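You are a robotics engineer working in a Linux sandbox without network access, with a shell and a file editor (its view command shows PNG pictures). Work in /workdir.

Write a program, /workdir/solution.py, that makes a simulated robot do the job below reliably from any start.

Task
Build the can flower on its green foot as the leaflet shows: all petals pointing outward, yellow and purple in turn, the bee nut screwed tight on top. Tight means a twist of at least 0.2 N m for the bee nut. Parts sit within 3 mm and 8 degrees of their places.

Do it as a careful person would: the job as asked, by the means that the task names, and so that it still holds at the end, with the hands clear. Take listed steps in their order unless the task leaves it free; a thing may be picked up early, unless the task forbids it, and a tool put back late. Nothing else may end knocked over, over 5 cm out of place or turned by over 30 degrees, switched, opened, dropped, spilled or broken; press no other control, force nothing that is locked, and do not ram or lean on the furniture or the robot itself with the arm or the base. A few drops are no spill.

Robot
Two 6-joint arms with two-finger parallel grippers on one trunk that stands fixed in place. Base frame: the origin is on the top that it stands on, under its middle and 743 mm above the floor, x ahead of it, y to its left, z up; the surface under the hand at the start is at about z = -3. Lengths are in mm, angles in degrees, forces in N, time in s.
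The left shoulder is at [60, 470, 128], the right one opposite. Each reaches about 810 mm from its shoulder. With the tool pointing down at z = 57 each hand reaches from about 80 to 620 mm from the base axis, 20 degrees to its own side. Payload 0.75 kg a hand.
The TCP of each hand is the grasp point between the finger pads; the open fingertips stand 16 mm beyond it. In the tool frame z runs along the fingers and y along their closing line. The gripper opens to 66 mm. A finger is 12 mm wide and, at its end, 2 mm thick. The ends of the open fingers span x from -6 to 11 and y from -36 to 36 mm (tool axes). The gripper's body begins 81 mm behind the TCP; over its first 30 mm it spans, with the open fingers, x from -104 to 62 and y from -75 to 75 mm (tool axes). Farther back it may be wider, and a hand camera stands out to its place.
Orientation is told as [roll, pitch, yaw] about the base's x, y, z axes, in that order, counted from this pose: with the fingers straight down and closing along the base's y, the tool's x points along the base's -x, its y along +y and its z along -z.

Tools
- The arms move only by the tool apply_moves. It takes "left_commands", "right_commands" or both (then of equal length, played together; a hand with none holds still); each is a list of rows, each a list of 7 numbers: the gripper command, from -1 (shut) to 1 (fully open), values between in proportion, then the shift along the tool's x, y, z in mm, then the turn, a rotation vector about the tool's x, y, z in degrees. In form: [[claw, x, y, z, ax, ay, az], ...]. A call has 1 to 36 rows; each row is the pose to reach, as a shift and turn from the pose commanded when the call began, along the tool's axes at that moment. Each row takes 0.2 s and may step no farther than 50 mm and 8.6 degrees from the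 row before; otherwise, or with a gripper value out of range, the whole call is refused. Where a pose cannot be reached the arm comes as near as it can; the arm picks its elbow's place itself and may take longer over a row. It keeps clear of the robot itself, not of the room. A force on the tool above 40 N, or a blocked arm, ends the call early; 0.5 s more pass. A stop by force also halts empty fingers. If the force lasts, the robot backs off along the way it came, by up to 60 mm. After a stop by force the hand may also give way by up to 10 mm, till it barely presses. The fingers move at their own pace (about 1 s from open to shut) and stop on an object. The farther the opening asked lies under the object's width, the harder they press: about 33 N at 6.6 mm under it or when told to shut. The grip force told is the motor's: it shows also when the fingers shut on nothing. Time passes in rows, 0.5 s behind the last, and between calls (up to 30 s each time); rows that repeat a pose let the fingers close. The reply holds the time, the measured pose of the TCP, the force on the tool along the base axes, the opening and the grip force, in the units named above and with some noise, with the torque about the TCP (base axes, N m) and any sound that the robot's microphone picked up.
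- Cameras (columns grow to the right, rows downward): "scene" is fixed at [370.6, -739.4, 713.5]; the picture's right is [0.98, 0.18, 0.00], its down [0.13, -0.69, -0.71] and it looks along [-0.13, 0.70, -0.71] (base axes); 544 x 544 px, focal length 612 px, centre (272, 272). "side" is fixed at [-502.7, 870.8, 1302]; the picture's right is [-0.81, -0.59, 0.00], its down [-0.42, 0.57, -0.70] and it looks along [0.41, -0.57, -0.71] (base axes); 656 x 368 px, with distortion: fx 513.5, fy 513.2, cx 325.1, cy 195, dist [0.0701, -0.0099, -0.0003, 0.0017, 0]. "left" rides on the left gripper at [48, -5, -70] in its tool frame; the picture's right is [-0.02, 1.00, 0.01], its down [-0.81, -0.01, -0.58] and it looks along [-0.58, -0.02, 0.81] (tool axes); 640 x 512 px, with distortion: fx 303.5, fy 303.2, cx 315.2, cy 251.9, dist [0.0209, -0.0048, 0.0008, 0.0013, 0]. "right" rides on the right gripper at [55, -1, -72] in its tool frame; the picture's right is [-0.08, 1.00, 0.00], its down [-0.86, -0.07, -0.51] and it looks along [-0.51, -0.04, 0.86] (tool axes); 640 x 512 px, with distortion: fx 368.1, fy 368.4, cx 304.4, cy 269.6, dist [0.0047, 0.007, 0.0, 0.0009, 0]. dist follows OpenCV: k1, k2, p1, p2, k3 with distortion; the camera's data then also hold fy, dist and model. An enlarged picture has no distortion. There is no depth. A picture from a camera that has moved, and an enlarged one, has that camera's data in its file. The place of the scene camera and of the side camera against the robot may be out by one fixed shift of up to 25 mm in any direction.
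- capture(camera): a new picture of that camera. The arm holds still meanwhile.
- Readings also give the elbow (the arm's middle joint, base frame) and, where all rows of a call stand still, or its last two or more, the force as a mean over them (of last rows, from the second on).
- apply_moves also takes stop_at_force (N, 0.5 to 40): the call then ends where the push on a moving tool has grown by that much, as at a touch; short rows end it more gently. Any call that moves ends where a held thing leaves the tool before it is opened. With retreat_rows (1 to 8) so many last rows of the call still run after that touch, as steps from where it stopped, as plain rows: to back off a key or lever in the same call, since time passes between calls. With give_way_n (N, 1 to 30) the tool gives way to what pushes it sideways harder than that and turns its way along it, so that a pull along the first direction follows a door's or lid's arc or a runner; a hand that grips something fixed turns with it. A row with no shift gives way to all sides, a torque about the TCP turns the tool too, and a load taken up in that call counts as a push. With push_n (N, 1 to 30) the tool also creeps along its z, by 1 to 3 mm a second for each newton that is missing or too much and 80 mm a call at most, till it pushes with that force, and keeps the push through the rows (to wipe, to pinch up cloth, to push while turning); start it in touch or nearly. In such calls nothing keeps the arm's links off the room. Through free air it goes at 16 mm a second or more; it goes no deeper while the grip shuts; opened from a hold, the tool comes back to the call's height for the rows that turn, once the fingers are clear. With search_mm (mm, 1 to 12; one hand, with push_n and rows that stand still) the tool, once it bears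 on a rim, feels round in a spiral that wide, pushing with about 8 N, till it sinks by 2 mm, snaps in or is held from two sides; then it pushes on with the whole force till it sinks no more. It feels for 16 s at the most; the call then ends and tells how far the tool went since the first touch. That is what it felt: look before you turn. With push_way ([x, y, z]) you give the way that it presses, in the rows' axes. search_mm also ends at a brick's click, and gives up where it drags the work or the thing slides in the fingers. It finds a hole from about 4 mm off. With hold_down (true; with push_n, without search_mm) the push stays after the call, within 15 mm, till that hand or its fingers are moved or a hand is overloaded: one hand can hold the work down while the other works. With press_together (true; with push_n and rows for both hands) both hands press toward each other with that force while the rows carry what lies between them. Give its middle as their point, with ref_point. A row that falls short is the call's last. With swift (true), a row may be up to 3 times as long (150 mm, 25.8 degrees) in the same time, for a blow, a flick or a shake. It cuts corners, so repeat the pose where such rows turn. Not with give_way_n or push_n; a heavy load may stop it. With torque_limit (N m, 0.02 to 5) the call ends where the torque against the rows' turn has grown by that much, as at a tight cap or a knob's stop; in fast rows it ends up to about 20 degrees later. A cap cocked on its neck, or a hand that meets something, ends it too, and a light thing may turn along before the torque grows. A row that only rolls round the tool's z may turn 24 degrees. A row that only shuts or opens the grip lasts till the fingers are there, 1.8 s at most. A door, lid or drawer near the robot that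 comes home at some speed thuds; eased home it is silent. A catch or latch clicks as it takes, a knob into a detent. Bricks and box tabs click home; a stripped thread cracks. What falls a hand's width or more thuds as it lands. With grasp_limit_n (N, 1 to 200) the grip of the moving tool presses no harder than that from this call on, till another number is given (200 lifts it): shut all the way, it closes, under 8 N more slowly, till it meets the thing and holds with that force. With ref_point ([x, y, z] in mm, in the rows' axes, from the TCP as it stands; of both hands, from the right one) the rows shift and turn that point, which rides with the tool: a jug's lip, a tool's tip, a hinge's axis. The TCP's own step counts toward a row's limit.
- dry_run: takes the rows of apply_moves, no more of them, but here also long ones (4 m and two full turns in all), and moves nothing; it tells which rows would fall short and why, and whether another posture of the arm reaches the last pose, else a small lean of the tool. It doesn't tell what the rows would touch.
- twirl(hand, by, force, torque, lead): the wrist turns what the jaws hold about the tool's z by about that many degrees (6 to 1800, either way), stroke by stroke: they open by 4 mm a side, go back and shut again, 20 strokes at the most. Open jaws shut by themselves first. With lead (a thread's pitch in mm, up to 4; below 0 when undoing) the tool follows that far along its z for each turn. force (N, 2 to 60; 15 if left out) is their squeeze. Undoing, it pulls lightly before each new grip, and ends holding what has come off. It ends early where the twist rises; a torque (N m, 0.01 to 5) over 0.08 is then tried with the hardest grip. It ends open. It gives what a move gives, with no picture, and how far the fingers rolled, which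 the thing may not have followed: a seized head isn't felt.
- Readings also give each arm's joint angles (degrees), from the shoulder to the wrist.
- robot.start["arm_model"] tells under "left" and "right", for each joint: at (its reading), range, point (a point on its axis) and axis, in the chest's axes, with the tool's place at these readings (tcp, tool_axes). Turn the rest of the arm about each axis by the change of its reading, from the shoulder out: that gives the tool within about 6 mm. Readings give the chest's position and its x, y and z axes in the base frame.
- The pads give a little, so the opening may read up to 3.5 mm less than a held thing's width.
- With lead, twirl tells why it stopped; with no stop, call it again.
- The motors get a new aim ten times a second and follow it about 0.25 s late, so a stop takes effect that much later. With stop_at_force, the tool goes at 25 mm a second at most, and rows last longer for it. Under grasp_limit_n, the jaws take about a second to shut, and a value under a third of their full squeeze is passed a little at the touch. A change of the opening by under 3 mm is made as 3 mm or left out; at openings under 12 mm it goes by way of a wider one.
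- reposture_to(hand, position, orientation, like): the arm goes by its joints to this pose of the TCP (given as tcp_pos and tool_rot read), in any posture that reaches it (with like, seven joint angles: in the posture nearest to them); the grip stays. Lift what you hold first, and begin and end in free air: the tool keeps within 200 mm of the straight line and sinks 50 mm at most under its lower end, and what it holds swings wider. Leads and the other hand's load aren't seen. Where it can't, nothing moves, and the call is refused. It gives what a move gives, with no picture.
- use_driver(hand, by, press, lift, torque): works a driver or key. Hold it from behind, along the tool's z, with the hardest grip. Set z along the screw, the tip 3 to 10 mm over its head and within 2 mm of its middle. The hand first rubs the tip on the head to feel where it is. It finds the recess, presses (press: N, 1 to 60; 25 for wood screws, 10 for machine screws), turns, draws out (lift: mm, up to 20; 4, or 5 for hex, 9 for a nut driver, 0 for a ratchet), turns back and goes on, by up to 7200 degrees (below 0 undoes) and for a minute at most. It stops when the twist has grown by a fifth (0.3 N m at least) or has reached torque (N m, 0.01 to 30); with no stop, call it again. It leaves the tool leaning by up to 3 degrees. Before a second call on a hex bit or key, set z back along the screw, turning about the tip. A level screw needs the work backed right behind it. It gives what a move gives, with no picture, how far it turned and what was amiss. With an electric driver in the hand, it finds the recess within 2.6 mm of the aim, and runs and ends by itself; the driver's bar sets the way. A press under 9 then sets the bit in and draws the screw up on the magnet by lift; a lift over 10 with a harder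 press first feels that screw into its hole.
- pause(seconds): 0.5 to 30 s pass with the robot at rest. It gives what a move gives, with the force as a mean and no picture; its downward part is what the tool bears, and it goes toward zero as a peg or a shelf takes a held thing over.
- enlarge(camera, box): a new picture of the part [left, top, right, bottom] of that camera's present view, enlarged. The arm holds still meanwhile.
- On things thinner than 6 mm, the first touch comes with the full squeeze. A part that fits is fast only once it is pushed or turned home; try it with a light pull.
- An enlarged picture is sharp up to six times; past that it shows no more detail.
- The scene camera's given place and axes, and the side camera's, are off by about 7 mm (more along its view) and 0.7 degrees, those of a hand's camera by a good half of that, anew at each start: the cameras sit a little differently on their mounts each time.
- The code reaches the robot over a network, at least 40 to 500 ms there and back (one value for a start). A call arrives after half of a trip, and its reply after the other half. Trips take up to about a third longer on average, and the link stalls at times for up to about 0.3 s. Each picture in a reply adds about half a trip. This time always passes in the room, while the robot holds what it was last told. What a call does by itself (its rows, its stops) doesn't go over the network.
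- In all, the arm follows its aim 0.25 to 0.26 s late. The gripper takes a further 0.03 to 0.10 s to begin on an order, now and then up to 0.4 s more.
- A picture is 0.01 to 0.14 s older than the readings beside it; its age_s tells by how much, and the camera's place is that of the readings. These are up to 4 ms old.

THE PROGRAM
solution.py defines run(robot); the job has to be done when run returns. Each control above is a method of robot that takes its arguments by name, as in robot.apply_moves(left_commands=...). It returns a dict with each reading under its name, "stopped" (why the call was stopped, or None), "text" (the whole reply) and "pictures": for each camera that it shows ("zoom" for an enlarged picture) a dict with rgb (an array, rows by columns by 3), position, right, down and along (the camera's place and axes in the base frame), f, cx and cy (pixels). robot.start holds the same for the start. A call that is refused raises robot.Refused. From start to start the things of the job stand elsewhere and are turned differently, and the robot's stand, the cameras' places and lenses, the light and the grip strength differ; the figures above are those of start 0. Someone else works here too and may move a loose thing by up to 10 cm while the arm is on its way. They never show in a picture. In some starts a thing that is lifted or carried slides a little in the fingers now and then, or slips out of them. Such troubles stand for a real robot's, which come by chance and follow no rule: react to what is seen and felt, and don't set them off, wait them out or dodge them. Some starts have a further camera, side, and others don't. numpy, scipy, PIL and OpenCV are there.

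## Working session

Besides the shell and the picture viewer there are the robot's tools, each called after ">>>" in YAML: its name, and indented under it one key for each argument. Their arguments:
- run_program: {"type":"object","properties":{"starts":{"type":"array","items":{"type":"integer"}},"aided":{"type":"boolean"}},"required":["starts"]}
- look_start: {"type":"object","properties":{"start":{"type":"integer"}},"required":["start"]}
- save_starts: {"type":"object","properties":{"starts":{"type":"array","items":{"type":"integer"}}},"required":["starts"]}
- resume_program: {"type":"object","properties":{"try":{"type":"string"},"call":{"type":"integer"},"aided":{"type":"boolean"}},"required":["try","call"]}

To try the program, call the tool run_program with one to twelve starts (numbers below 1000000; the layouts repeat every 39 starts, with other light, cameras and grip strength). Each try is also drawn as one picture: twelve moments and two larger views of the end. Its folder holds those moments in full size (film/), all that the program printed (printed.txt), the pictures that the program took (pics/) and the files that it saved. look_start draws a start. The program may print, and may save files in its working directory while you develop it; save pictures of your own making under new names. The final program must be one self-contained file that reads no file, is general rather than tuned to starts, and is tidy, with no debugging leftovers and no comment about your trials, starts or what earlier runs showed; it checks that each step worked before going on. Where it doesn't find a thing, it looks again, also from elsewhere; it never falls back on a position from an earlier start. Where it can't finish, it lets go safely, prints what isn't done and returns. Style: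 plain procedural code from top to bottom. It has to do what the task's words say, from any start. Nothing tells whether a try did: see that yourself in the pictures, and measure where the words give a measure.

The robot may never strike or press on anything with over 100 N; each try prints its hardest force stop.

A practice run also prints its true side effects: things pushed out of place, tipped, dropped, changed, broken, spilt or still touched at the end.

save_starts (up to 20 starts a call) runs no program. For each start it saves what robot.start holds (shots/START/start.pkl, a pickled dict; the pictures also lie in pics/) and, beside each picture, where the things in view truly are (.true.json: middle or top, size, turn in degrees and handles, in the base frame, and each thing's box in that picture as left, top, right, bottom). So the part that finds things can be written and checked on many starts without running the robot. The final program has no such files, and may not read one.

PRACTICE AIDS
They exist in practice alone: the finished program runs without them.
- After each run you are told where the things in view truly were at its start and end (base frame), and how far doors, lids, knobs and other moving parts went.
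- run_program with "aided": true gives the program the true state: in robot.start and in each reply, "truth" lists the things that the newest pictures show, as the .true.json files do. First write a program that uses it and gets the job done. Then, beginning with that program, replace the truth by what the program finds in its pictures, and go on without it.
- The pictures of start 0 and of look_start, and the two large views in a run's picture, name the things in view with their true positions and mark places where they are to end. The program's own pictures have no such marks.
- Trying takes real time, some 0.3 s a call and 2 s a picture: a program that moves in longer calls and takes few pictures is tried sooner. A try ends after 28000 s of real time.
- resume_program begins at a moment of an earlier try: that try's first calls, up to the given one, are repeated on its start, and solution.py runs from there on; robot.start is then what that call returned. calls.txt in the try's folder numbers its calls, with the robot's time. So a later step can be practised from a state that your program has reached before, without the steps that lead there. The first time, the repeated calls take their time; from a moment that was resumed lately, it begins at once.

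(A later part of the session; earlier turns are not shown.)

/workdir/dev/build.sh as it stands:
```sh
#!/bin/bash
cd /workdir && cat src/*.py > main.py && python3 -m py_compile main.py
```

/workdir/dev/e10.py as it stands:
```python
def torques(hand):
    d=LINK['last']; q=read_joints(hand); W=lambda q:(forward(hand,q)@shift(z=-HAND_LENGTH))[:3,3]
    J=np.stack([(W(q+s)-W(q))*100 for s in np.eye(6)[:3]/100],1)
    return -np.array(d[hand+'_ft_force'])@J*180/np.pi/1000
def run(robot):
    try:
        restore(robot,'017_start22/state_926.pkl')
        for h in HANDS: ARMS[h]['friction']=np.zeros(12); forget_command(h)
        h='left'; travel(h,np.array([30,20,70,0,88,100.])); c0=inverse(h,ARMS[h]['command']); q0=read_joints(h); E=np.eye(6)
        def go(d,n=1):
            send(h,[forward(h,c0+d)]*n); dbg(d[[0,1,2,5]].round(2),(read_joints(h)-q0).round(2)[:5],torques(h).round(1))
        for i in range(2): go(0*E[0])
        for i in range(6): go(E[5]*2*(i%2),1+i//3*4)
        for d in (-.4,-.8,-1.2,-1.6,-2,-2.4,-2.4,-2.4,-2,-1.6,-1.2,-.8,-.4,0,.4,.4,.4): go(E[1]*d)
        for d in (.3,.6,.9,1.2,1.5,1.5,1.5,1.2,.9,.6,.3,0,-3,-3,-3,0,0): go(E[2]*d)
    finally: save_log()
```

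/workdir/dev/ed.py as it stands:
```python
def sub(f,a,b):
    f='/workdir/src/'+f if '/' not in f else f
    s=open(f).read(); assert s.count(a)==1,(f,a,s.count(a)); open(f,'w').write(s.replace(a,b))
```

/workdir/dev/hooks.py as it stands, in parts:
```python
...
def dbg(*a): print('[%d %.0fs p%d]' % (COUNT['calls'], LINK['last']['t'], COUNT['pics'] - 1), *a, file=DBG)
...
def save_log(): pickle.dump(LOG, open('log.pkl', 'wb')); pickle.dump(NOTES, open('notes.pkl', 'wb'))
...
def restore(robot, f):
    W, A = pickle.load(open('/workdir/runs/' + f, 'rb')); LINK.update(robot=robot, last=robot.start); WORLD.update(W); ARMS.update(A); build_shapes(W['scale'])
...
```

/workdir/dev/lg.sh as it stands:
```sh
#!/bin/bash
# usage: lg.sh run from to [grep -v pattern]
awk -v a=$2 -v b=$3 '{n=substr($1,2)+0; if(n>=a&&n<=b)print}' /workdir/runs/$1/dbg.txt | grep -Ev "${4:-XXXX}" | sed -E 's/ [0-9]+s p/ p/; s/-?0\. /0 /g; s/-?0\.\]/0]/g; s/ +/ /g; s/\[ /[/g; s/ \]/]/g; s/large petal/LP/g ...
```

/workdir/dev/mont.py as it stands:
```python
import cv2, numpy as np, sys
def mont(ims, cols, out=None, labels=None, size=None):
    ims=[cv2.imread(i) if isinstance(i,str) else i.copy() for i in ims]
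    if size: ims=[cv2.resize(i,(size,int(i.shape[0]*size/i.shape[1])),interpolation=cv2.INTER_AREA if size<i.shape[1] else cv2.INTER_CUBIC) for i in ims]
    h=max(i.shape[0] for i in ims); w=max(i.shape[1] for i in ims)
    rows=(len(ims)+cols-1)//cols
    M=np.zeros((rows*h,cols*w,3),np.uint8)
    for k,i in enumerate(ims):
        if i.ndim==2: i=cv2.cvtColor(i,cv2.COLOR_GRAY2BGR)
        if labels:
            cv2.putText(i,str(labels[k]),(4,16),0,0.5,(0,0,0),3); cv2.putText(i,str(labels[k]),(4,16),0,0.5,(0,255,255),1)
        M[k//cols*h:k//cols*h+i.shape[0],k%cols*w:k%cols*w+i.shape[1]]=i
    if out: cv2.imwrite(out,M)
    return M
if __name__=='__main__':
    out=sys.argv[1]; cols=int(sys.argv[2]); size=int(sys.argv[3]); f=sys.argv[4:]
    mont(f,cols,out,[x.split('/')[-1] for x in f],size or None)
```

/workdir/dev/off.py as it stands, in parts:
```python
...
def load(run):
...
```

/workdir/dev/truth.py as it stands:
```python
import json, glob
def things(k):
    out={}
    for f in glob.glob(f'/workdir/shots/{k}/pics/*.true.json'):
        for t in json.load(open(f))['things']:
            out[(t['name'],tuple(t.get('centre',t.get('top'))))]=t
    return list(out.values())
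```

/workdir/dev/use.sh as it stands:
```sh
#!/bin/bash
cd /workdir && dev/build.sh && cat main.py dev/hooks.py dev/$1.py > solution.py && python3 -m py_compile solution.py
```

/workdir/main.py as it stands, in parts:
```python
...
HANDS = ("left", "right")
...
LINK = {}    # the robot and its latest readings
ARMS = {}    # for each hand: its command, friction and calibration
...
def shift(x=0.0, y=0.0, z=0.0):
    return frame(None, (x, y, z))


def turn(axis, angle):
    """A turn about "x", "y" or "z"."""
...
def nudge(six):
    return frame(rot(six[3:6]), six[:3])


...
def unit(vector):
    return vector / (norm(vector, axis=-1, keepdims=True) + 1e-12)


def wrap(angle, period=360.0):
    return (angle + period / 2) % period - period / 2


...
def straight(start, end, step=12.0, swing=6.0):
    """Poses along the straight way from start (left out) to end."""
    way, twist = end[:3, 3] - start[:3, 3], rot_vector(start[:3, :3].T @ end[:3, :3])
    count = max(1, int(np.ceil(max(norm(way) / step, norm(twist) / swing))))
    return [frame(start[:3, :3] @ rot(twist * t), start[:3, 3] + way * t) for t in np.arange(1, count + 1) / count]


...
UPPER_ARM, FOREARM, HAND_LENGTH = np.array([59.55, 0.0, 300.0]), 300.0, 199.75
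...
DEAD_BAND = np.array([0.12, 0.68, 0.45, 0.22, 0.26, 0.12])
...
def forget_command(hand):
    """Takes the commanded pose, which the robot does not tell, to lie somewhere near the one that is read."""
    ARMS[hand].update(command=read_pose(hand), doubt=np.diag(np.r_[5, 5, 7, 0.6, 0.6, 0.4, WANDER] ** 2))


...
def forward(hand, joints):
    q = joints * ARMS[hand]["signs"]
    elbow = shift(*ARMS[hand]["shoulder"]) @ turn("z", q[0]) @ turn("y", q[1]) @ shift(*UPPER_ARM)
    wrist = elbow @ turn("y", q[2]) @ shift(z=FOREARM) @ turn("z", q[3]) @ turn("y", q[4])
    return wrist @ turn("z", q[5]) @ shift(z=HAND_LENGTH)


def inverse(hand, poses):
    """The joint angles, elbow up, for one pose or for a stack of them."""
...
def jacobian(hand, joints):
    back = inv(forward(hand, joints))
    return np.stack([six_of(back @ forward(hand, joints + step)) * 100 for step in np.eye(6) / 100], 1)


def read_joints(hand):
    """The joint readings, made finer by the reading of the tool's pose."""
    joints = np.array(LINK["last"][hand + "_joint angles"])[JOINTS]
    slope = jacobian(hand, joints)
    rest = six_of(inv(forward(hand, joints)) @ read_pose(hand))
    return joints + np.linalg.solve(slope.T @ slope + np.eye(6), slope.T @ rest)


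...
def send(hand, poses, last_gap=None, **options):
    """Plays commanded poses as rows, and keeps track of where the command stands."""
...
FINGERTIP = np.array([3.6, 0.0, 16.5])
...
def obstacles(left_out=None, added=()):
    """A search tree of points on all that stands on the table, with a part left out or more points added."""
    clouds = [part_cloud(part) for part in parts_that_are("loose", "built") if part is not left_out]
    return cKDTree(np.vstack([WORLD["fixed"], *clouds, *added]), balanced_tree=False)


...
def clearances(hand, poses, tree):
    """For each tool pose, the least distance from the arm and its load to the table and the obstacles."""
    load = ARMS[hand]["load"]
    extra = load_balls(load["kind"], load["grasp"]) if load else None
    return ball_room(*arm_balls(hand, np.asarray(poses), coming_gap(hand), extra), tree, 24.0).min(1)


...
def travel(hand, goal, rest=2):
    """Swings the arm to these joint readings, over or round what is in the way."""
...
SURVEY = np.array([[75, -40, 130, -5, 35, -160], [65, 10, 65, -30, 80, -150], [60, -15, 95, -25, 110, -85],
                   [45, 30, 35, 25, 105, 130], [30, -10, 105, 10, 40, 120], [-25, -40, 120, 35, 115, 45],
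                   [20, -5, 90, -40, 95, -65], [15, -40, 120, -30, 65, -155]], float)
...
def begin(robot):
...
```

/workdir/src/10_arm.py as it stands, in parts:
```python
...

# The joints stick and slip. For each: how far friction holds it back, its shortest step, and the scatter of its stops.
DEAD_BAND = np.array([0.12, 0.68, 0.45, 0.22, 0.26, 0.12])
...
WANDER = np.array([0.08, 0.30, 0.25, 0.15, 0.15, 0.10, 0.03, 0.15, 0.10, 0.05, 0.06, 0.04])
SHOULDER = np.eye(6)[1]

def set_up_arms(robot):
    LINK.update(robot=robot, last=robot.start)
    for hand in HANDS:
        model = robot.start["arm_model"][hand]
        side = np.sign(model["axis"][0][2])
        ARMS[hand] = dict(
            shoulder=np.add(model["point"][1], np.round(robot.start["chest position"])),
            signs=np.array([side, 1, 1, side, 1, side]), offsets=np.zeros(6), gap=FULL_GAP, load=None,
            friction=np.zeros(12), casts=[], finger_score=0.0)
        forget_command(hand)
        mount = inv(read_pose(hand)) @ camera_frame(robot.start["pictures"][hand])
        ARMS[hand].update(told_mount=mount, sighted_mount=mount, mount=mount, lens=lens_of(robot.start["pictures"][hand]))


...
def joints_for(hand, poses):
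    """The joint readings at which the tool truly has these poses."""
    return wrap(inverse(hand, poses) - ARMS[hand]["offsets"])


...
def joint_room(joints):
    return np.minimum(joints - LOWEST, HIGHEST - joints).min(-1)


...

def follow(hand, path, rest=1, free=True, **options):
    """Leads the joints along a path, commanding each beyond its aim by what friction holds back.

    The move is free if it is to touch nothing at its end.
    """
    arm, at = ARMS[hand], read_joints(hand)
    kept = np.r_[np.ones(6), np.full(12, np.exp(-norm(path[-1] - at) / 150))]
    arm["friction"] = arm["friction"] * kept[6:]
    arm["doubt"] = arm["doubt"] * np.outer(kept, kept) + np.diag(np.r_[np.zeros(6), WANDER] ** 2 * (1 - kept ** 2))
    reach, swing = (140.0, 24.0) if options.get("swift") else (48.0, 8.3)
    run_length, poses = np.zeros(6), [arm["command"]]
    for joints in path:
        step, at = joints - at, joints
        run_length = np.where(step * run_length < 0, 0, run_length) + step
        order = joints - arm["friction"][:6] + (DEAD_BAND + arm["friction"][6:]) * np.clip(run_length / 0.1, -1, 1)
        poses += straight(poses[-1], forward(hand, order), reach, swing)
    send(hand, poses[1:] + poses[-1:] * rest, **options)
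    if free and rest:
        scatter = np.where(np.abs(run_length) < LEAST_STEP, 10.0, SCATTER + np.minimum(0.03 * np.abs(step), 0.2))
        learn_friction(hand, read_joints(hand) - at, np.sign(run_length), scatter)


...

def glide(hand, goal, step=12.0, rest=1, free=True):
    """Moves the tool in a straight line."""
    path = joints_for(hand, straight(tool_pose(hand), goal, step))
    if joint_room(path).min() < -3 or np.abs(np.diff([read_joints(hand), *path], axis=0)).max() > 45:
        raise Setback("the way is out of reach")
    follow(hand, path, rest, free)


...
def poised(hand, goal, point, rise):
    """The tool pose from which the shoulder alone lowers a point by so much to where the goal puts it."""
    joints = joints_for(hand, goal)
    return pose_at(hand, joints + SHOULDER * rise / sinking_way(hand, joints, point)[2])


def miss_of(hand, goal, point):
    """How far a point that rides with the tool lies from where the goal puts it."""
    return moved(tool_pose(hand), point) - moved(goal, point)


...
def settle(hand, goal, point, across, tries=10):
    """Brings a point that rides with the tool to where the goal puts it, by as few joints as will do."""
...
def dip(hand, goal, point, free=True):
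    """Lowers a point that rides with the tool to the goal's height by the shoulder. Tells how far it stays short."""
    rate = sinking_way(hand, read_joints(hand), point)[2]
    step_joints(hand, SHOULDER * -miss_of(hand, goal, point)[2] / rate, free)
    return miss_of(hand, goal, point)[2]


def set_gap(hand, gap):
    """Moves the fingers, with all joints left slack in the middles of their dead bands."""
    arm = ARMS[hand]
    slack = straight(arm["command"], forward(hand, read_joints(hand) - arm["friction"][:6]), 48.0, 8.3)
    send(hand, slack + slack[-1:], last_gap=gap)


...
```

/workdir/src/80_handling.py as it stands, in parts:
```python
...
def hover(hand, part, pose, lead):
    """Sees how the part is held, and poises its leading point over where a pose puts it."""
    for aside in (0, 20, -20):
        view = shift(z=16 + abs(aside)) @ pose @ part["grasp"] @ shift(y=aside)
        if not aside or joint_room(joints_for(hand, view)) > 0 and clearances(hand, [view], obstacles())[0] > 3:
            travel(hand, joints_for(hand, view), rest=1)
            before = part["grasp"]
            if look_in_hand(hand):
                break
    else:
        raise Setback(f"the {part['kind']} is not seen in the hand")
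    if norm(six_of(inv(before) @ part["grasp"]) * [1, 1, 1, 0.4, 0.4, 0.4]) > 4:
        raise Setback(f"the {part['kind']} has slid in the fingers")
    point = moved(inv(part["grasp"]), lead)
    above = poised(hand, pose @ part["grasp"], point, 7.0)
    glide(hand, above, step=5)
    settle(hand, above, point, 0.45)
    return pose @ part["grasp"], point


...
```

```bash
cd /workdir && dev/lg.sh 024_start22 0 999
```

```text
[3 p-1] [0 0 0 0] [0 0 0 0.01 0] [-0.3 1.3 -1.3]
[4 p-1] [0 0 0 0] [0 0 0 0.01 0] [0.2 1.5 -1.2]
[5 p-1] [0 0 0 0] [0 0 0 0.01 0] [-0.3 1.8 -1.]
[6 p-1] [0 0 0 2.] [0.01 0 0 -0.02 0] [0.2 1.8 0.4]
[7 p-1] [0 0 0 0] [0.05 0.02 0.09 0 -0.27] [-0.1 0 1.1]
[8 p-1] [0 0 0 2.] [0.03 -0.02 0.49 0.03 -0.59] [0.2 0.3 0.4]
[9 p-1] [0 0 0 0] [0.03 0.04 0.61 0.01 -0.62] [0.1 -0.9 0.9]
[10 p-1] [0 0 0 2.] [0.04 0.04 0.62 0 -0.62] [0.2 -0.1 0.3]
[11 p-1] [0 -0.4 0 0] [0 0.03 0.9 -0.01 -0.92] [0.3 -1.9 0.7]
[12 p-1] [0 -0.8 0 0] [0.08 -0.1 1.05 0 -0.99] [0.4 -2.7 1.1]
[13 p-1] [0 -1.2 0 0] [0.13 -0.19 1.1 -0.05 -0.85] [0.1 -3.7 -1.]
[14 p-1] [0 -1.6 0 0] [0.15 -0.53 0.99 0 -0.71] [-0.3 -3.4 -0.8]
[15 p-1] [0 -2. 0 0] [0.18 -1.15 1.01 -0.13 -0.73] [0.4 -2.4 0.7]
[16 p-1] [0 -2.4 0 0] [0.2 -1.83 1.03 -0.13 -0.77] [0.1 -2.3 1.2]
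[17 p-1] [0 -2.4 0 0] [0.2 -1.85 1.04 -0.13 -0.79] [0.4 -3.1 0.6]
[18 p-1] [0 -2.4 0 0] [0.2 -1.85 1.04 -0.13 -0.79] [0.1 -2.7 1.1]
[19 p-1] [0 -2. 0 0] [0.2 -1.87 1.09 -0.09 -0.83] [-0.5 -0.6 -0.7]
[20 p-1] [0 -1.6 0 0] [0.22 -1.85 0.91 -0.09 -0.74] [0.4 0.9 -1.5]
[21 p-1] [0 -1.2 0 0] [0.21 -1.82 1.09 -0.1 -1.12] [0.2 0.3 1.2]
[22 p-1] [0 -0.8 0 0] [0.21 -1.82 1.18 0 -1.22] [0.1 1.4 0.8]
[23 p-1] [0 -0.4 0 0] [0.2 -1.16 1.19 -0.03 -1.09] [-0.1 1.5 -0.1]
[24 p-1] [0 0 0 0] [0.19 -0.77 1.22 0.12 -1.08] [-0.4 2. -0.1]
[25 p-1] [0 0.4 0 0] [0.2 -0.39 1.23 0.09 -1.07] [-0.1 1.5 -0.4]
[26 p-1] [0 0.4 0 0] [0.21 -0.27 1.24 -0.01 -1.07] [0.2 1. -0.9]
[27 p-1] [0 0.4 0 0] [0.21 -0.27 1.24 -0.01 -1.07] [-0.1 0.9 -1.1]
[28 p-1] [0 0 0.3 0] [0.2 -0.26 1.22 0 -0.88] [0.5 0.3 -1.2]
[29 p-1] [0 0 0.6 0] [0.25 -0.28 1.49 -0.02 -1.01] [0.2 0.3 1.2]
[30 p-1] [0 0 0.9 0] [0.25 -0.24 1.45 -0.11 -0.93] [0.2 0.3 0.1]
[31 p-1] [0 0 1.2 0] [0.24 -0.27 1.5 -0.01 -0.98] [-0.1 0.9 1.1]
[32 p-1] [0 0 1.5 0] [0.22 -0.27 1.75 0.01 -0.87] [-0.2 0.4 0.7]
[33 p-1] [0 0 1.5 0] [0.22 -0.27 1.75 0.01 -0.87] [0.2 0.5 0.5]
[34 p-1] [0 0 1.5 0] [0.22 -0.27 1.75 0.01 -0.87] [0.2 0.6 0.8]
[35 p-1] [0 0 1.2 0] [0.25 -0.26 1.74 -0.07 -0.81] [0.6 0.2 0.8]
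[36 p-1] [0 0 0.9 0] [0.25 -0.26 1.74 -0.07 -0.81] [-0.2 1.1 0.7]
[37 p-1] [0 0 0.6 0] [0.25 -0.26 1.74 -0.07 -0.81] [-0.2 0.6 -0.8]
[38 p-1] [0 0 0.3 0] [0.25 -0.27 1.71 -0.02 -0.81] [-0.1 0.4 -1.2]
[39 p-1] [0 0 0 0] [0.25 -0.28 1.23 -0.13 -0.8] [0.4 0.5 -1.4]
[40 p-1] [0 0 -3. 0] [0.27 -0.32 -1.42 0.09 -0.81] [0 0.7 -1.1]
[41 p-1] [0 0 -3. 0] [0.23 -0.28 -1.54 -0.04 -0.93] [0.2 0.3 -0.6]
[42 p-1] [0 0 -3. 0] [0.23 -0.28 -1.54 -0.04 -0.93] [-0.2 1. -0.4]
[43 p-1] [0 0 0 0] [0.26 -0.27 0.32 -0.01 -0.88] [-0.4 1.3 1.3]
[44 p-1] [0 0 0 0] [0.25 -0.28 0.48 0 -0.92] [-0.1 1.1 1.4]
```

```bash
cd /workdir && python3 - <<'EOF'
s=open('dev/e10.py').read()
a=s.index('def run')
s=s[:a]+'''def run(robot):
    try:
        restore(robot,'017_start22/state_926.pkl')
        for h in HANDS: ARMS[h]['friction']=np.zeros(12); forget_command(h)
        h='left'; travel(h,np.array([30,20,70,0,88,100.])); C=ARMS[h]['command']; q0=read_joints(h); kp=np.array([2.,2.6,2.4])
        def off(): return (read_joints(h)-q0)[:3]+torques(h)/kp
        dbg(off())
        for name,f,steps in (('still',lambda d:shift(),(0,)),('roll',lambda d:turn('z',d),(.003,.03,.1,.3,1,6)),('shift',lambda d:shift(y=d),(.005,.05,.2,.5,1.5,5))):
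            for d in steps:
                O=[]
                for i in range(8): send(h,[C@f(d),C]*2); O.append(off())
                O=np.array(O); dbg(name,d,O[0],O[1:].mean(0),O[1:].std(0),read_joints(h)-q0)
    finally: save_log()
'''
open('dev/e10.py','w').write(s)
EOF
dev/use.sh e10
```

```text
(no output)
```

>>> resume_program:
  try: "017_start22"
  call: 926

```text
start 22: the program ran to its end; ended at 1238 s after 106 calls; force stops 0; side effects: none; picture: runs/025_start22/film.png
truly, at the start (base frame, mm): flower foot middle [348.0, 81.0, 72.0], turned 180.0 degrees; long stem bead middle [177.0, 193.0, 9.0], turned 70.0 degrees; pair of leaves middle [431.0, 27.0, 4.0], turned -102.0 degrees; long stem bead middle [222.0, 236.0, 9.0], turned -11.0 degrees; large slotted disc middle [403.0, 206.0, 9.0], turned -129.0 degrees; spacer bead middle [320.0, 349.0, 5.0], turned -154.0 degrees; small slotted disc middle [350.0, -85.0, 9.0], turned -140.0 degrees; domed bead middle [454.0, -87.0, 4.0], turned -46.0 degrees; large petal middle [249.0, 11.0, 0.0], turned 81.0 degrees; large petal middle [340.0, -288.0, 12.0], turned -52.0 degrees; large petal middle [141.0, 26.0, 0.0], turned 90.0 degrees; large petal middle [139.0, -241.0, 0.0], turned -149.0 degrees; large petal middle [228.0, -287.0, 8.0], turned -164.0 degrees; large petal middle [133.0, -118.0, 0.0], turned -153.0 degrees; small petal middle [80.0, 167.0, 9.0], turned -32.0 degrees; small petal middle [529.0, 355.0, 9.0], turned -8.0 degrees
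truly, at the end (base frame, mm): flower foot middle [348.0, 81.0, 72.0], turned 180.0 degrees; pair of leaves middle [348.0, 81.0, 42.0], turned 179.0 degrees; long stem bead middle [348.0, 81.0, 26.0], turned -38.0 degrees; large slotted disc middle [348.0, 80.0, 80.0], turned 124.0 degrees; small slotted disc middle [348.0, 80.0, 114.0], turned -134.0 degrees; domed bead middle [348.0, 81.0, 131.0], turned -28.0 degrees; large petal middle [366.0, 124.0, 90.0], turned 41.0 degrees; large petal middle [289.0, 76.0, 83.0], turned -175.0 degrees; large petal middle [322.0, 26.0, 83.0], turned -116.0 degrees; large petal middle [314.0, 130.0, 83.0], turned 124.0 degrees; large petal middle [408.0, 85.0, 83.0], turned 5.0 degrees; large petal middle [382.0, 31.0, 83.0], turned -55.0 degrees; small petal middle [381.0, 112.0, 115.0], turned 45.0 degrees; small petal middle [393.0, 69.0, 115.0], turned -14.0 degrees; small petal middle [361.0, 36.0, 115.0], turned -75.0 degrees; small petal middle [316.0, 48.0, 115.0], turned -136.0 degrees
```

```bash
cd /workdir && dev/lg.sh 025_start22 0 999
```

```text
[2 p-1] [0.14 0.64 -0.31]
[10 p-1] still 0 [0.09 0.7 -0.2] [-0.04 0.72 -0.27] [0.08 0.11 0.06] [-0.02 0 0 0.04 0 -0.01]
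[18 p-1] roll 0.003 [0.06 0.64 -0.26] [-0.15 0.63 -0.27] [0.11 0.08 0.04] [-0.02 0 0 0.04 0 -0.01]
[26 p-1] roll 0.03 [-0.11 0.54 0.24] [0.07 -0.04 0.84] [0.06 0.15 0.2] [0.03 -0.01 0.71 0.05 -0.69 0.37]
[34 p-1] roll 0.1 [0.26 0.13 0.72] [0.17 -0.01 0.66] [0.08 0.14 0.27] [0.03 -0.01 0.71 0.05 -0.69 0.37]
[42 p-1] roll 0.3 [0.02 -0.03 1.12] [0.06 -0.12 0.96] [0.09 0.14 0.33] [0.07 -0.02 0.71 0.06 -0.69 0.39]
[50 p-1] roll 1 [0.2 0.06 0.68] [0.06 0.11 0.4] [0.07 0.19 0.31] [0.08 0.01 0.36 0.04 -0.36 0.39]
[58 p-1] roll 6 [0.43 0.17 0.41] [0.18 -0.03 0.65] [0.07 0.12 0.28] [0.19 0.01 0.84 0.06 -0.6 0.3]
[66 p-1] shift 0.005 [0.38 0.13 0.58] [0.19 0.08 0.6] [0.11 0.07 0.05] [0.19 0.01 0.84 0.06 -0.6 0.3]
[74 p-1] shift 0.05 [-0.08 0.21 0.73] [0.21 0.01 0.76] [0.1 0.13 0.21] [0.19 0.01 0.84 0.05 -0.7 0.4]
[82 p-1] shift 0.2 [0.3 0.15 0.69] [0.2 -0.19 0.78] [0.09 0.12 0.25] [0.17 0.01 0.84 0.1 -0.77 0.39]
[90 p-1] shift 0.5 [0.12 -0.11 0.89] [0.19 -0.13 0.81] [0.1 0.17 0.16] [0.17 0.01 0.84 0.1 -0.77 0.39]
[98 p-1] shift 1.5 [-0.1 -0.13 1.39] [0.21 -0.18 0.91] [0.15 0.17 0.17] [0.19 0 1.05 0.05 -0.89 0.4]
[106 p-1] shift 5 [0.24 -0.45 0.97] [0.13 -0.32 0.72] [0.08 0.2 0.26] [0.21 -0.05 1.34 0.06 -0.99 0.46]
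```

```bash
cd /workdir/dev && export OMP_NUM_THREADS=1 && cat > g4.py <<'EOF'
from off import *
def torques(hand):
    d=LINK['last']; q=read_joints(hand); W=lambda q:(forward(hand,q)@shift(z=-HAND_LENGTH))[:3,3]
    J=np.stack([(W(q+s)-W(q))*100 for s in np.eye(6)[:3]/100],1)
    return -np.r_[np.array(d[hand+'_ft_force'])@J*180/np.pi/1000,((np.array(d[hand+'_ft_torque'])@forward(hand,q)[:3,:3])@jacobian(hand,q)[3:])[3:]]
def series(run,hand):
    L,P=load(run); rows=[]; cmd=None; runl=np.zeros(6); en=0
    for i,(n,k,d,c) in enumerate(L):
        if not k or hand+'_commands' not in k: continue
        if d['stopped'] or 'out of reach' in d['text']: break
        if cmd is None: cmd=c[hand]
        R=np.array(k[hand+'_commands']); LINK['last']=d; C=[cmd]+[cmd@nudge(r[1:]) for r in R]; cmd=C[-1]; Q=inverse(hand,C)
        for a,b,A,B in zip(Q,Q[1:],C,C[1:]):
            runl=np.where((b-a)*runl<0,0,runl)+b-a
            if np.abs(b-a).max()>.01: en=.5*en+.5*norm((A-B)[:3,3])
        q=read_joints(hand); T=forward(hand,q); W=(T@shift(z=-HAND_LENGTH))[:3,3]; sh=ARMS[hand]['shoulder']; u=unit((W-sh)*[1,1,0])
        el=(turn('y',q[1])[:3,:3]@UPPER_ARM)[0]
        rows.append(dict(i=i,n=len(R),q=q,cmd=cmd,tau=torques(hand),rest=len(R)>1 and (R[-1][1:]==R[-2][1:]).all(),run=runl,en=en,el=el,fo=(W-sh)@u-el,ha=T[:3,2]@u,gap=d[hand+'_gripper_force']))
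    return rows
if __name__=='__main__':
  for run,hand in (('017_start22','left'),('017_start22','right'),('017_start29','left'),('017_start29','right'),('017_start1','left')):
    rows=[r for r in series(run,hand) if r['rest'] and (r['gap']<5 or r['en']>3.2)]; G=lambda k:np.array([r[k] for r in rows]); Q,C,RUN,EN=G('q'),G('cmd'),G('run'),G('en')
    W=np.sign(RUN); ok=np.abs(RUN)>2*DEAD_BAND+.6
    ld=np.zeros_like(Q); ld[:,1]=(G('el')+.6*G('fo')+60*G('ha'))/400-.7; ld[:,2]=(G('fo')+100*G('ha'))/300-1; ld[:,4]=G('ha')
    f=lambda x:(wrap(inverse(hand,nudge(x[:6])@C)-Q)-W*(x[6:12]+x[12:18]*ld)-x[18:24]*ld-np.r_[0,x[24],x[25],0,0,0])*ok
    s=least_squares(lambda x:np.r_[(f(x)/(1+EN[:,None]/15)).ravel(),x[6:]*.05],np.zeros(26),loss='soft_l1',f_scale=.2); e=np.where(ok,f(s.x),np.nan)
    print(run,hand,len(rows),'E',s.x[:6],'band',s.x[6:12],'slope',s.x[[13,14]],'sag',s.x[[19,20,22]],s.x[24:])
    print('   ',*[np.sqrt(np.nanmean(e[(EN>=a)&(EN<b)]**2,0)) for a,b in ((0,8),(8,20),(20,99))])
EOF
python3 g4.py
```

```text
017_start22 left 194 E [ 0.6   1.32  4.15  0.08 -0.19 -0.14] band [0.04 0.7  0.4  0.13 0.17 0.16] slope [ 0.7  -0.13] sag [-1.16 -0.92  0.11] [-0.7  -0.61]
    [0.11 0.22 0.33 0.35 0.27 0.18] [0.15 0.34 0.55 0.17 0.31 0.23] [0.26 0.37 0.66 0.31 0.49 0.31]
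017_start22 right 70 E [-0.51 -2.53  8.84  0.15 -0.07  0.26] band [0.12 0.63 0.47 0.16 0.21 0.16] slope [0.85 0.29] sag [-0.86 -0.4  -0.03] [-0.89 -0.34]
    [0.2  0.22 0.4  0.29 0.31 0.32] [0.14 0.13 0.37 0.33 0.22 0.39] [0.33 0.34 0.6  0.32 0.32 0.42]
017_start29 left 128 E [ 0.4   1.08  6.41 -0.12 -0.25 -0.26] band [0.14 0.67 0.42 0.32 0.16 0.21] slope [ 0.65 -0.12] sag [-1.29 -0.34 -0.09] [-0.8  -0.55]
    [0.16 0.2  0.31 0.36 0.25 0.33] [0.13 0.17 0.24 0.22 0.23 0.23] [0.18 0.14 0.24 0.26 0.17 0.23]
017_start29 right 130 E [-1.05 -0.15  7.42  0.36 -0.05  0.34] band [0.06 0.68 0.33 0.14 0.22 0.2 ] slope [ 0.62 -0.01] sag [-1.23  0.06 -0.27] [-0.84 -0.32]
    [0.07 0.14 0.23 0.18 0.21 0.22] [0.13 0.16 0.34 0.16 0.28 0.3 ] [0.13 0.25 0.36 0.2  0.24 0.24]
017_start1 left 125 E [-1.3   0.34  6.96 -0.2   0.34 -0.21] band [0.08 0.67 0.36 0.15 0.16 0.2 ] slope [ 0.64 -0.23] sag [-1.34 -0.35 -0.09] [-0.74 -0.44]
    [0.22 0.21 0.21 0.3  0.2  0.3 ] [0.21 0.28 0.41 0.35 0.31 0.27] [0.23 0.39 0.48 0.27 0.28 0.27]
```

```bash
cd /workdir
python3 - <<'EOF'
f='/workdir/src/10_arm.py'; s=open(f).read()
a=s.index('# The joints stick and slip'); b=s.index('SHOULDER = ')
s=s[:a]+'''# The joints stick and slip. For each: its shortest step, and the scatter of its stops.
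LEAST_STEP = np.array([0.20, 0.25, 0.40, 0.30, 0.30, 0.30])
SCATTER = np.array([0.07, 0.10, 0.16, 0.11, 0.12, 0.13])
# By how much the joints' sag and friction differ from posture to posture.
WANDER = np.array([0.05, 0.15, 0.15, 0.10, 0.10, 0.10, 0.03, 0.10, 0.08, 0.05, 0.05, 0.05])
'''+s[b:]
a=s.index('def follow(hand'); b=s.index('def glide(')
s=s[:a]+'''def order_for(hand, joints, way):
    """What to command for the joints to stop at these readings, each sliding the given way or left slack."""
    lean, crook, twist, bend = np.radians(joints[1:5])
    load = 0.15 * np.cos(lean) + 0.75 * np.sin(lean) + np.sin(lean + crook) * (0.45 + 0.15 * np.cos(bend)) \\
        + 0.15 * np.cos(lean + crook) * np.sin(bend) * np.cos(twist)
    sag, drag = ARMS[hand]["friction"].reshape(2, 6) + [[0, 1.17 * load, 0.45, 0, 0, 0],
                                                        [0.1, 0.2 + 0.67 * abs(load), 0.4, 0.18, 0.2, 0.16]]
    return joints - sag + drag * way


def follow(hand, path, rest=1, free=True, **options):
    """Leads the joints along a path. The move is free if it is to touch nothing at its end."""
    arm, start = ARMS[hand], read_joints(hand)
    kept = np.r_[np.ones(6), np.full(12, np.exp(-norm(path[-1] - start) / 150 - 0.01))]
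    arm["friction"] = arm["friction"] * kept[6:]
    arm["doubt"] = arm["doubt"] * np.outer(kept, kept) + np.diag(np.r_[np.zeros(6), WANDER] ** 2 * (1 - kept ** 2))
    reach, swing = (140.0, 24.0) if options.get("swift") else (48.0, 8.3)
    stretch, poses, shake = np.zeros(6), [arm["command"]], arm["shake"]
    for joints, step in zip(path, np.diff([start, *path], axis=0)):
        stretch = np.where(step * stretch < 0, 0, stretch) + step
        pose = forward(hand, order_for(hand, joints, np.clip(stretch / 0.1, -1, 1)))
        shake = 0.6 * shake + 0.025 * norm((pose - poses[-1])[:3, 3])
        poses += straight(poses[-1], pose, reach, swing)
    arm["shake"] = shake
    send(hand, poses[1:] + poses[-1:] * rest, **options)
    if free and rest:
        slide = read_joints(hand) - path[-1] + stretch
        learn_friction(hand, np.where(np.abs(stretch) >= LEAST_STEP, np.sign(stretch), np.sign(slide) * (np.abs(slide) > 0.2)))


def learn_friction(hand, way):
    """Learns from where the sliding joints stopped how the command truly stands, and how they sag and drag."""
    arm, joints = ARMS[hand], read_joints(hand)
    orders = inverse(hand, [nudge(step) @ arm["command"] for step in np.eye(7, 6) / 100])
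    slopes = np.c_[100 * wrap(orders[:6] - orders[6]).T, np.eye(6), -np.diag(way)] * np.abs(way)[:, None]
    miss = wrap(order_for(hand, joints, way) - orders[6]) * np.abs(way)
    shaking = np.diag(np.r_[np.full(3, 0.7 + arm["shake"]), np.zeros(15)] ** 2)
    expected = slopes @ (arm["doubt"] + shaking) @ slopes.T + np.diag(SCATTER ** 2)
    gain = arm["doubt"] @ slopes.T @ inv(expected)
    change = gain @ miss / max(1.0, np.sqrt(miss @ inv(expected) @ miss) / 6)
    arm.update(command=nudge(change[:6]) @ arm["command"], friction=arm["friction"] + change[6:],
               doubt=arm["doubt"] - gain @ expected @ gain.T)


'''+s[b:]
s=s.replace('forward(hand, read_joints(hand) - arm["friction"][:6])','forward(hand, order_for(hand, read_joints(hand), 0))')
s=s.replace('friction=np.zeros(12), casts','friction=np.zeros(12), shake=0.0, casts')
open(f,'w').write(s)
EOF
cat > dev/e11.py <<'EOF'
def run(robot):
    try:
        begin(robot); h='left'; rng=np.random.default_rng(int(robot.start['left_tcp_pos'][0]*10)); out=[]
        for q in SURVEY[:5]: travel(h,q)
        while len(out)<12:
            r=rng.uniform(280,640); a=rng.uniform(-80,0)
            goal=shift(*ARMS[h]['shoulder'][:2],130)@turn('z',a)@shift(r)@turn('z',rng.uniform(0,360))@turn('y',180+rng.uniform(-50,50))
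            if joint_room(joints_for(h,goal))<6 or goal[0,3]>330 or goal[0,3]<150 or clearances(h,[goal],obstacles())[0]<20 or norm(goal[:2,3]-FOOT[round(robot.start['left_tcp_pos'][0])])<110: continue
            p=FINGERTIP
            travel(h,joints_for(h,shift(z=45)@goal@shift(-20,20)));travel(h,joints_for(h,shift(z=16)@goal),rest=1)
            above=poised(h,goal,p,7.); glide(h,above,step=2.5); c=COUNT['calls']; m0=miss_of(h,above,p)
            try: settle(h,above,p,.45)
            except Setback: pass
            n=COUNT['calls']-c; dip(h,goal,p); out.append(np.r_[n,miss_of(h,goal,p)]); dbg('R',read_joints(h).round(),m0.round(1),n,miss_of(h,goal,p).round(1))
            glide(h,shift(z=90)@goal,step=30) if joint_room(joints_for(h,shift(z=90)@goal))>0 else None
        out=np.array(out); print(out[:,0].mean(),np.sqrt((out[:,1:]**2).mean(0)))
    finally: save_log()
import json,glob
FOOT={}
for k in (22,29):
    st=pickle.load(open(f'/workdir/shots/{k}/start.pkl','rb')); FOOT[round(st['left_tcp_pos'][0])]={22:(348,81),29:(999,0)}[k]
EOF
python3 dev/truth.py 29 2>/dev/null | head -3; dev/use.sh e11
```

```text
(no output)
```

>>> run_program:
  starts: [22]
  aided: true

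```text
start 22: the program ran to its end; ended at 173 s after 100 calls; force stops 0; side effects: none; picture: runs/026_start22/film.png
truly, at the start (base frame, mm): flower foot middle [348.0, 81.0, 72.0], turned 180.0 degrees; long stem bead middle [177.0, 193.0, 9.0], turned 70.0 degrees; pair of leaves middle [431.0, 27.0, 4.0], turned -102.0 degrees; long stem bead middle [222.0, 236.0, 9.0], turned -11.0 degrees; large slotted disc middle [403.0, 206.0, 9.0], turned -129.0 degrees; spacer bead middle [320.0, 349.0, 5.0], turned -154.0 degrees; small slotted disc middle [350.0, -85.0, 9.0], turned -140.0 degrees; domed bead middle [454.0, -87.0, 4.0], turned -46.0 degrees; large petal middle [249.0, 11.0, 0.0], turned 81.0 degrees; large petal middle [340.0, -288.0, 12.0], turned -52.0 degrees; large petal middle [141.0, 26.0, 0.0], turned 90.0 degrees; large petal middle [139.0, -241.0, 0.0], turned -149.0 degrees; large petal middle [228.0, -287.0, 8.0], turned -164.0 degrees; large petal middle [133.0, -118.0, 0.0], turned -153.0 degrees; small petal middle [80.0, 167.0, 9.0], turned -32.0 degrees; small petal middle [529.0, 355.0, 9.0], turned -8.0 degrees
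truly, at the end (base frame, mm): flower foot middle [348.0, 81.0, 72.0], turned 180.0 degrees; long stem bead middle [177.0, 193.0, 9.0], turned 70.0 degrees; pair of leaves middle [431.0, 27.0, 4.0], turned -102.0 degrees; long stem bead middle [222.0, 236.0, 9.0], turned -11.0 degrees; large slotted disc middle [403.0, 206.0, 9.0], turned -129.0 degrees; spacer bead middle [320.0, 349.0, 5.0], turned -154.0 degrees; small slotted disc middle [350.0, -85.0, 9.0], turned -140.0 degrees; large petal middle [249.0, 11.0, 0.0], turned 81.0 degrees; large petal middle [340.0, -288.0, 12.0], turned -52.0 degrees; large petal middle [141.0, 26.0, 0.0], turned 90.0 degrees; large petal middle [139.0, -241.0, 0.0], turned -149.0 degrees; large petal middle [228.0, -287.0, 8.0], turned -164.0 degrees; large petal middle [133.0, -118.0, 0.0], turned -153.0 degrees; small petal middle [80.0, 167.0, 9.0], turned -32.0 degrees; small petal middle [529.0, 355.0, 9.0], turned -8.0 degrees; small petal middle [106.0, 260.0, 9.0], turned -20.0 degrees
2.75 [0.51 0.39 1.02]
```

```bash
cd /workdir && dev/lg.sh 026_start22 0 999 'settle|dip'
```

```text
[12 p-1] R [69. 26. 74. 17. 83. 79.] [-0.8 -0.6 0.5] 1 [0.7 -0.1 -0.9]
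[18 p-1] R [42. -22. 134. -9. 47. -157.] [-0.7 -0.9 -0.6] 1 [0.3 0.3 1.]
[28 p-1] R [54. -8. 119. -3. 72. -55.] [2. 1.1 0.9] 5 [0.1 -0.3 0.6]
[37 p-1] R [24. -3. 120 40 59. 85.] [0.5 1.2 -0.2] 4 [0.3 -0.5 0.5]
[42 p-1] R [76. 4. 104. -1. 71. -150] [-0.2 -0.2 1.3] 0 [0 -0.2 0.2]
[50 p-1] R [67. 36. 63. 41. 69. -81.] [-1.3 0 -0.1] 3 [-0.3 -0.4 2.2]
[57 p-1] R [56. -27. 147. 50 29. 110] [-1.2 -1. 1.3] 2 [0.4 -0.5 0.9]
[68 p-1] R [63. 28. 76. 33. 84. 73.] [-1.6 1.4 -2.4] 6 [0.7 0 0.8]
[75 p-1] R [57. 1. 117. 39. 45. -72.] [1.3 0.2 0.1] 2 [-1.3 0 -0.1]
[85 p-1] R [77. 2. 107. -9. 62. -134.] [1.1 0.3 -0.2] 5 [0.3 -0.8 1.6]
[94 p-1] R [91. -5. 129. -51. 71. -61.] [-0.7 -0.5 -0.1] 4 [0.3 0.1 -1.2]
[99 p-1] R [62. 1. 111. 14. 86. -145.] [-0.4 0 -0.9] 0 [-0.1 -0.6 -0.1]
```

```bash
cd /workdir && python3 - <<'EOF'
import sys; sys.path.insert(0,'/workdir/dev')
from ed import sub
sub('80_handling.py','''    glide(hand, above, step=5)
    settle(hand, above, point, 0.45)''','''    glide(hand, above, step=2.5)
    settle(hand, above, point, 0.5)''')
EOF
dev/use.sh e9
```

```text
(no output)
```

>>> resume_program:
  try: "017_start22"
  call: 926

```text
start 22: the program crashed; ended at 1076 s after 0 calls; force stops 0; side effects: none; picture: runs/027_start22/film.png
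truly, at the start (base frame, mm): flower foot middle [348.0, 81.0, 72.0], turned 180.0 degrees; long stem bead middle [177.0, 193.0, 9.0], turned 70.0 degrees; pair of leaves middle [431.0, 27.0, 4.0], turned -102.0 degrees; long stem bead middle [222.0, 236.0, 9.0], turned -11.0 degrees; large slotted disc middle [403.0, 206.0, 9.0], turned -129.0 degrees; spacer bead middle [320.0, 349.0, 5.0], turned -154.0 degrees; small slotted disc middle [350.0, -85.0, 9.0], turned -140.0 degrees; domed bead middle [454.0, -87.0, 4.0], turned -46.0 degrees; large petal middle [249.0, 11.0, 0.0], turned 81.0 degrees; large petal middle [340.0, -288.0, 12.0], turned -52.0 degrees; large petal middle [141.0, 26.0, 0.0], turned 90.0 degrees; large petal middle [139.0, -241.0, 0.0], turned -149.0 degrees; large petal middle [228.0, -287.0, 8.0], turned -164.0 degrees; large petal middle [133.0, -118.0, 0.0], turned -153.0 degrees; small petal middle [80.0, 167.0, 9.0], turned -32.0 degrees; small petal middle [529.0, 355.0, 9.0], turned -8.0 degrees
truly, at the end (base frame, mm): flower foot middle [348.0, 81.0, 72.0], turned 180.0 degrees; pair of leaves middle [348.0, 81.0, 42.0], turned 179.0 degrees; long stem bead middle [348.0, 81.0, 26.0], turned -38.0 degrees; large slotted disc middle [348.0, 80.0, 80.0], turned 124.0 degrees; small slotted disc middle [348.0, 80.0, 114.0], turned -134.0 degrees; domed bead middle [348.0, 81.0, 131.0], turned -28.0 degrees; large petal middle [366.0, 124.0, 90.0], turned 41.0 degrees; large petal middle [289.0, 76.0, 83.0], turned -175.0 degrees; large petal middle [322.0, 26.0, 83.0], turned -116.0 degrees; large petal middle [314.0, 130.0, 83.0], turned 124.0 degrees; large petal middle [408.0, 85.0, 83.0], turned 5.0 degrees; large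 petal middle [382.0, 31.0, 83.0], turned -55.0 degrees; small petal middle [381.0, 112.0, 115.0], turned 45.0 degrees; small petal middle [393.0, 69.0, 115.0], turned -14.0 degrees; small petal middle [361.0, 36.0, 115.0], turned -75.0 degrees; small petal middle [316.0, 48.0, 115.0], turned -136.0 degrees
['bee'] {'calls': 0, 'pics': 0} 1 1
Traceback (most recent call last):
  File "solution.py", line 2133, in run
    pick(hand,bee,move['grasp'])
    ~~~~^^^^^^^^^^^^^^^^^^^^^^^^
  File "solution.py", line 1749, in pick
    if not go_and_look(hand, part["pose"] @ grasp, part):
           ~~~~~~~~~~~^^^^^^^^^^^^^^^^^^^^^^^^^^^^^^^^^^
  File "solution.py", line 1458, in go_and_look
    travel(hand, joints)
    ~~~~~~^^^^^^^^^^^^^^
  File "solution.py", line 617, in travel
    travel(other(hand), PARKED, rest=0)
    ~~~~~~^^^^^^^^^^^^^^^^^^^^^^^^^^^^^
  File "solution.py", line 633, in travel
    follow(hand, path, rest, swift=True)
    ~~~~~~^^^^^^^^^^^^^^^^^^^^^^^^^^^^^^
  File "solution.py", line 256, in follow
    stretch, poses, shake = np.zeros(6), [arm["command"]], arm["shake"]
                                                           ~~~^^^^^^^^^
KeyError: 'shake'
```

```bash
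cd /workdir && dev/lg.sh 027_start22 0 999
```

```text
[0 p-1] 0.0 l az 30 lean -0 steps 1
```

```bash
cd /workdir && sed -i "s/ARMS\[h\]\['friction'\]=np.zeros(12); forget/ARMS[h].update(friction=np.zeros(12),shake=0); forget/" dev/e9.py && dev/use.sh e9
```

```text
(no output)
```

>>> resume_program:
  try: "017_start22"
  call: 926

```text
start 22: the program ran to its end; ended at 1268 s after 76 calls; force stops 0; side effects: cf foot is still touched; picture: runs/028_start22/film.png
truly, at the start (base frame, mm): flower foot middle [348.0, 81.0, 72.0], turned 180.0 degrees; long stem bead middle [177.0, 193.0, 9.0], turned 70.0 degrees; pair of leaves middle [431.0, 27.0, 4.0], turned -102.0 degrees; long stem bead middle [222.0, 236.0, 9.0], turned -11.0 degrees; large slotted disc middle [403.0, 206.0, 9.0], turned -129.0 degrees; spacer bead middle [320.0, 349.0, 5.0], turned -154.0 degrees; small slotted disc middle [350.0, -85.0, 9.0], turned -140.0 degrees; domed bead middle [454.0, -87.0, 4.0], turned -46.0 degrees; large petal middle [249.0, 11.0, 0.0], turned 81.0 degrees; large petal middle [340.0, -288.0, 12.0], turned -52.0 degrees; large petal middle [141.0, 26.0, 0.0], turned 90.0 degrees; large petal middle [139.0, -241.0, 0.0], turned -149.0 degrees; large petal middle [228.0, -287.0, 8.0], turned -164.0 degrees; large petal middle [133.0, -118.0, 0.0], turned -153.0 degrees; small petal middle [80.0, 167.0, 9.0], turned -32.0 degrees; small petal middle [529.0, 355.0, 9.0], turned -8.0 degrees
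truly, at the end (base frame, mm): flower foot middle [351.0, 82.0, 72.0], turned 176.0 degrees; pair of leaves middle [350.0, 82.0, 42.0], turned 175.0 degrees; long stem bead middle [350.0, 82.0, 26.0], turned -41.0 degrees; large slotted disc middle [351.0, 82.0, 80.0], turned 111.0 degrees; small slotted disc middle [351.0, 82.0, 114.0], turned -146.0 degrees; domed bead middle [351.0, 82.0, 131.0], turned -65.0 degrees; large petal middle [386.0, 116.0, 89.0], turned 40.0 degrees; large petal middle [291.0, 91.0, 81.0], turned 172.0 degrees; large petal middle [313.0, 35.0, 83.0], turned -129.0 degrees; large petal middle [329.0, 138.0, 83.0], turned 111.0 degrees; large petal middle [410.0, 73.0, 83.0], turned -9.0 degrees; large petal middle [372.0, 26.0, 83.0], turned -68.0 degrees; small petal middle [389.0, 107.0, 115.0], turned 34.0 degrees; small petal middle [392.0, 62.0, 115.0], turned -25.0 degrees; small petal middle [354.0, 36.0, 115.0], turned -86.0 degrees; small petal middle [312.0, 57.0, 115.0], turned -146.0 degrees
['bee'] {'calls': 76, 'pics': 24} 622 8
```

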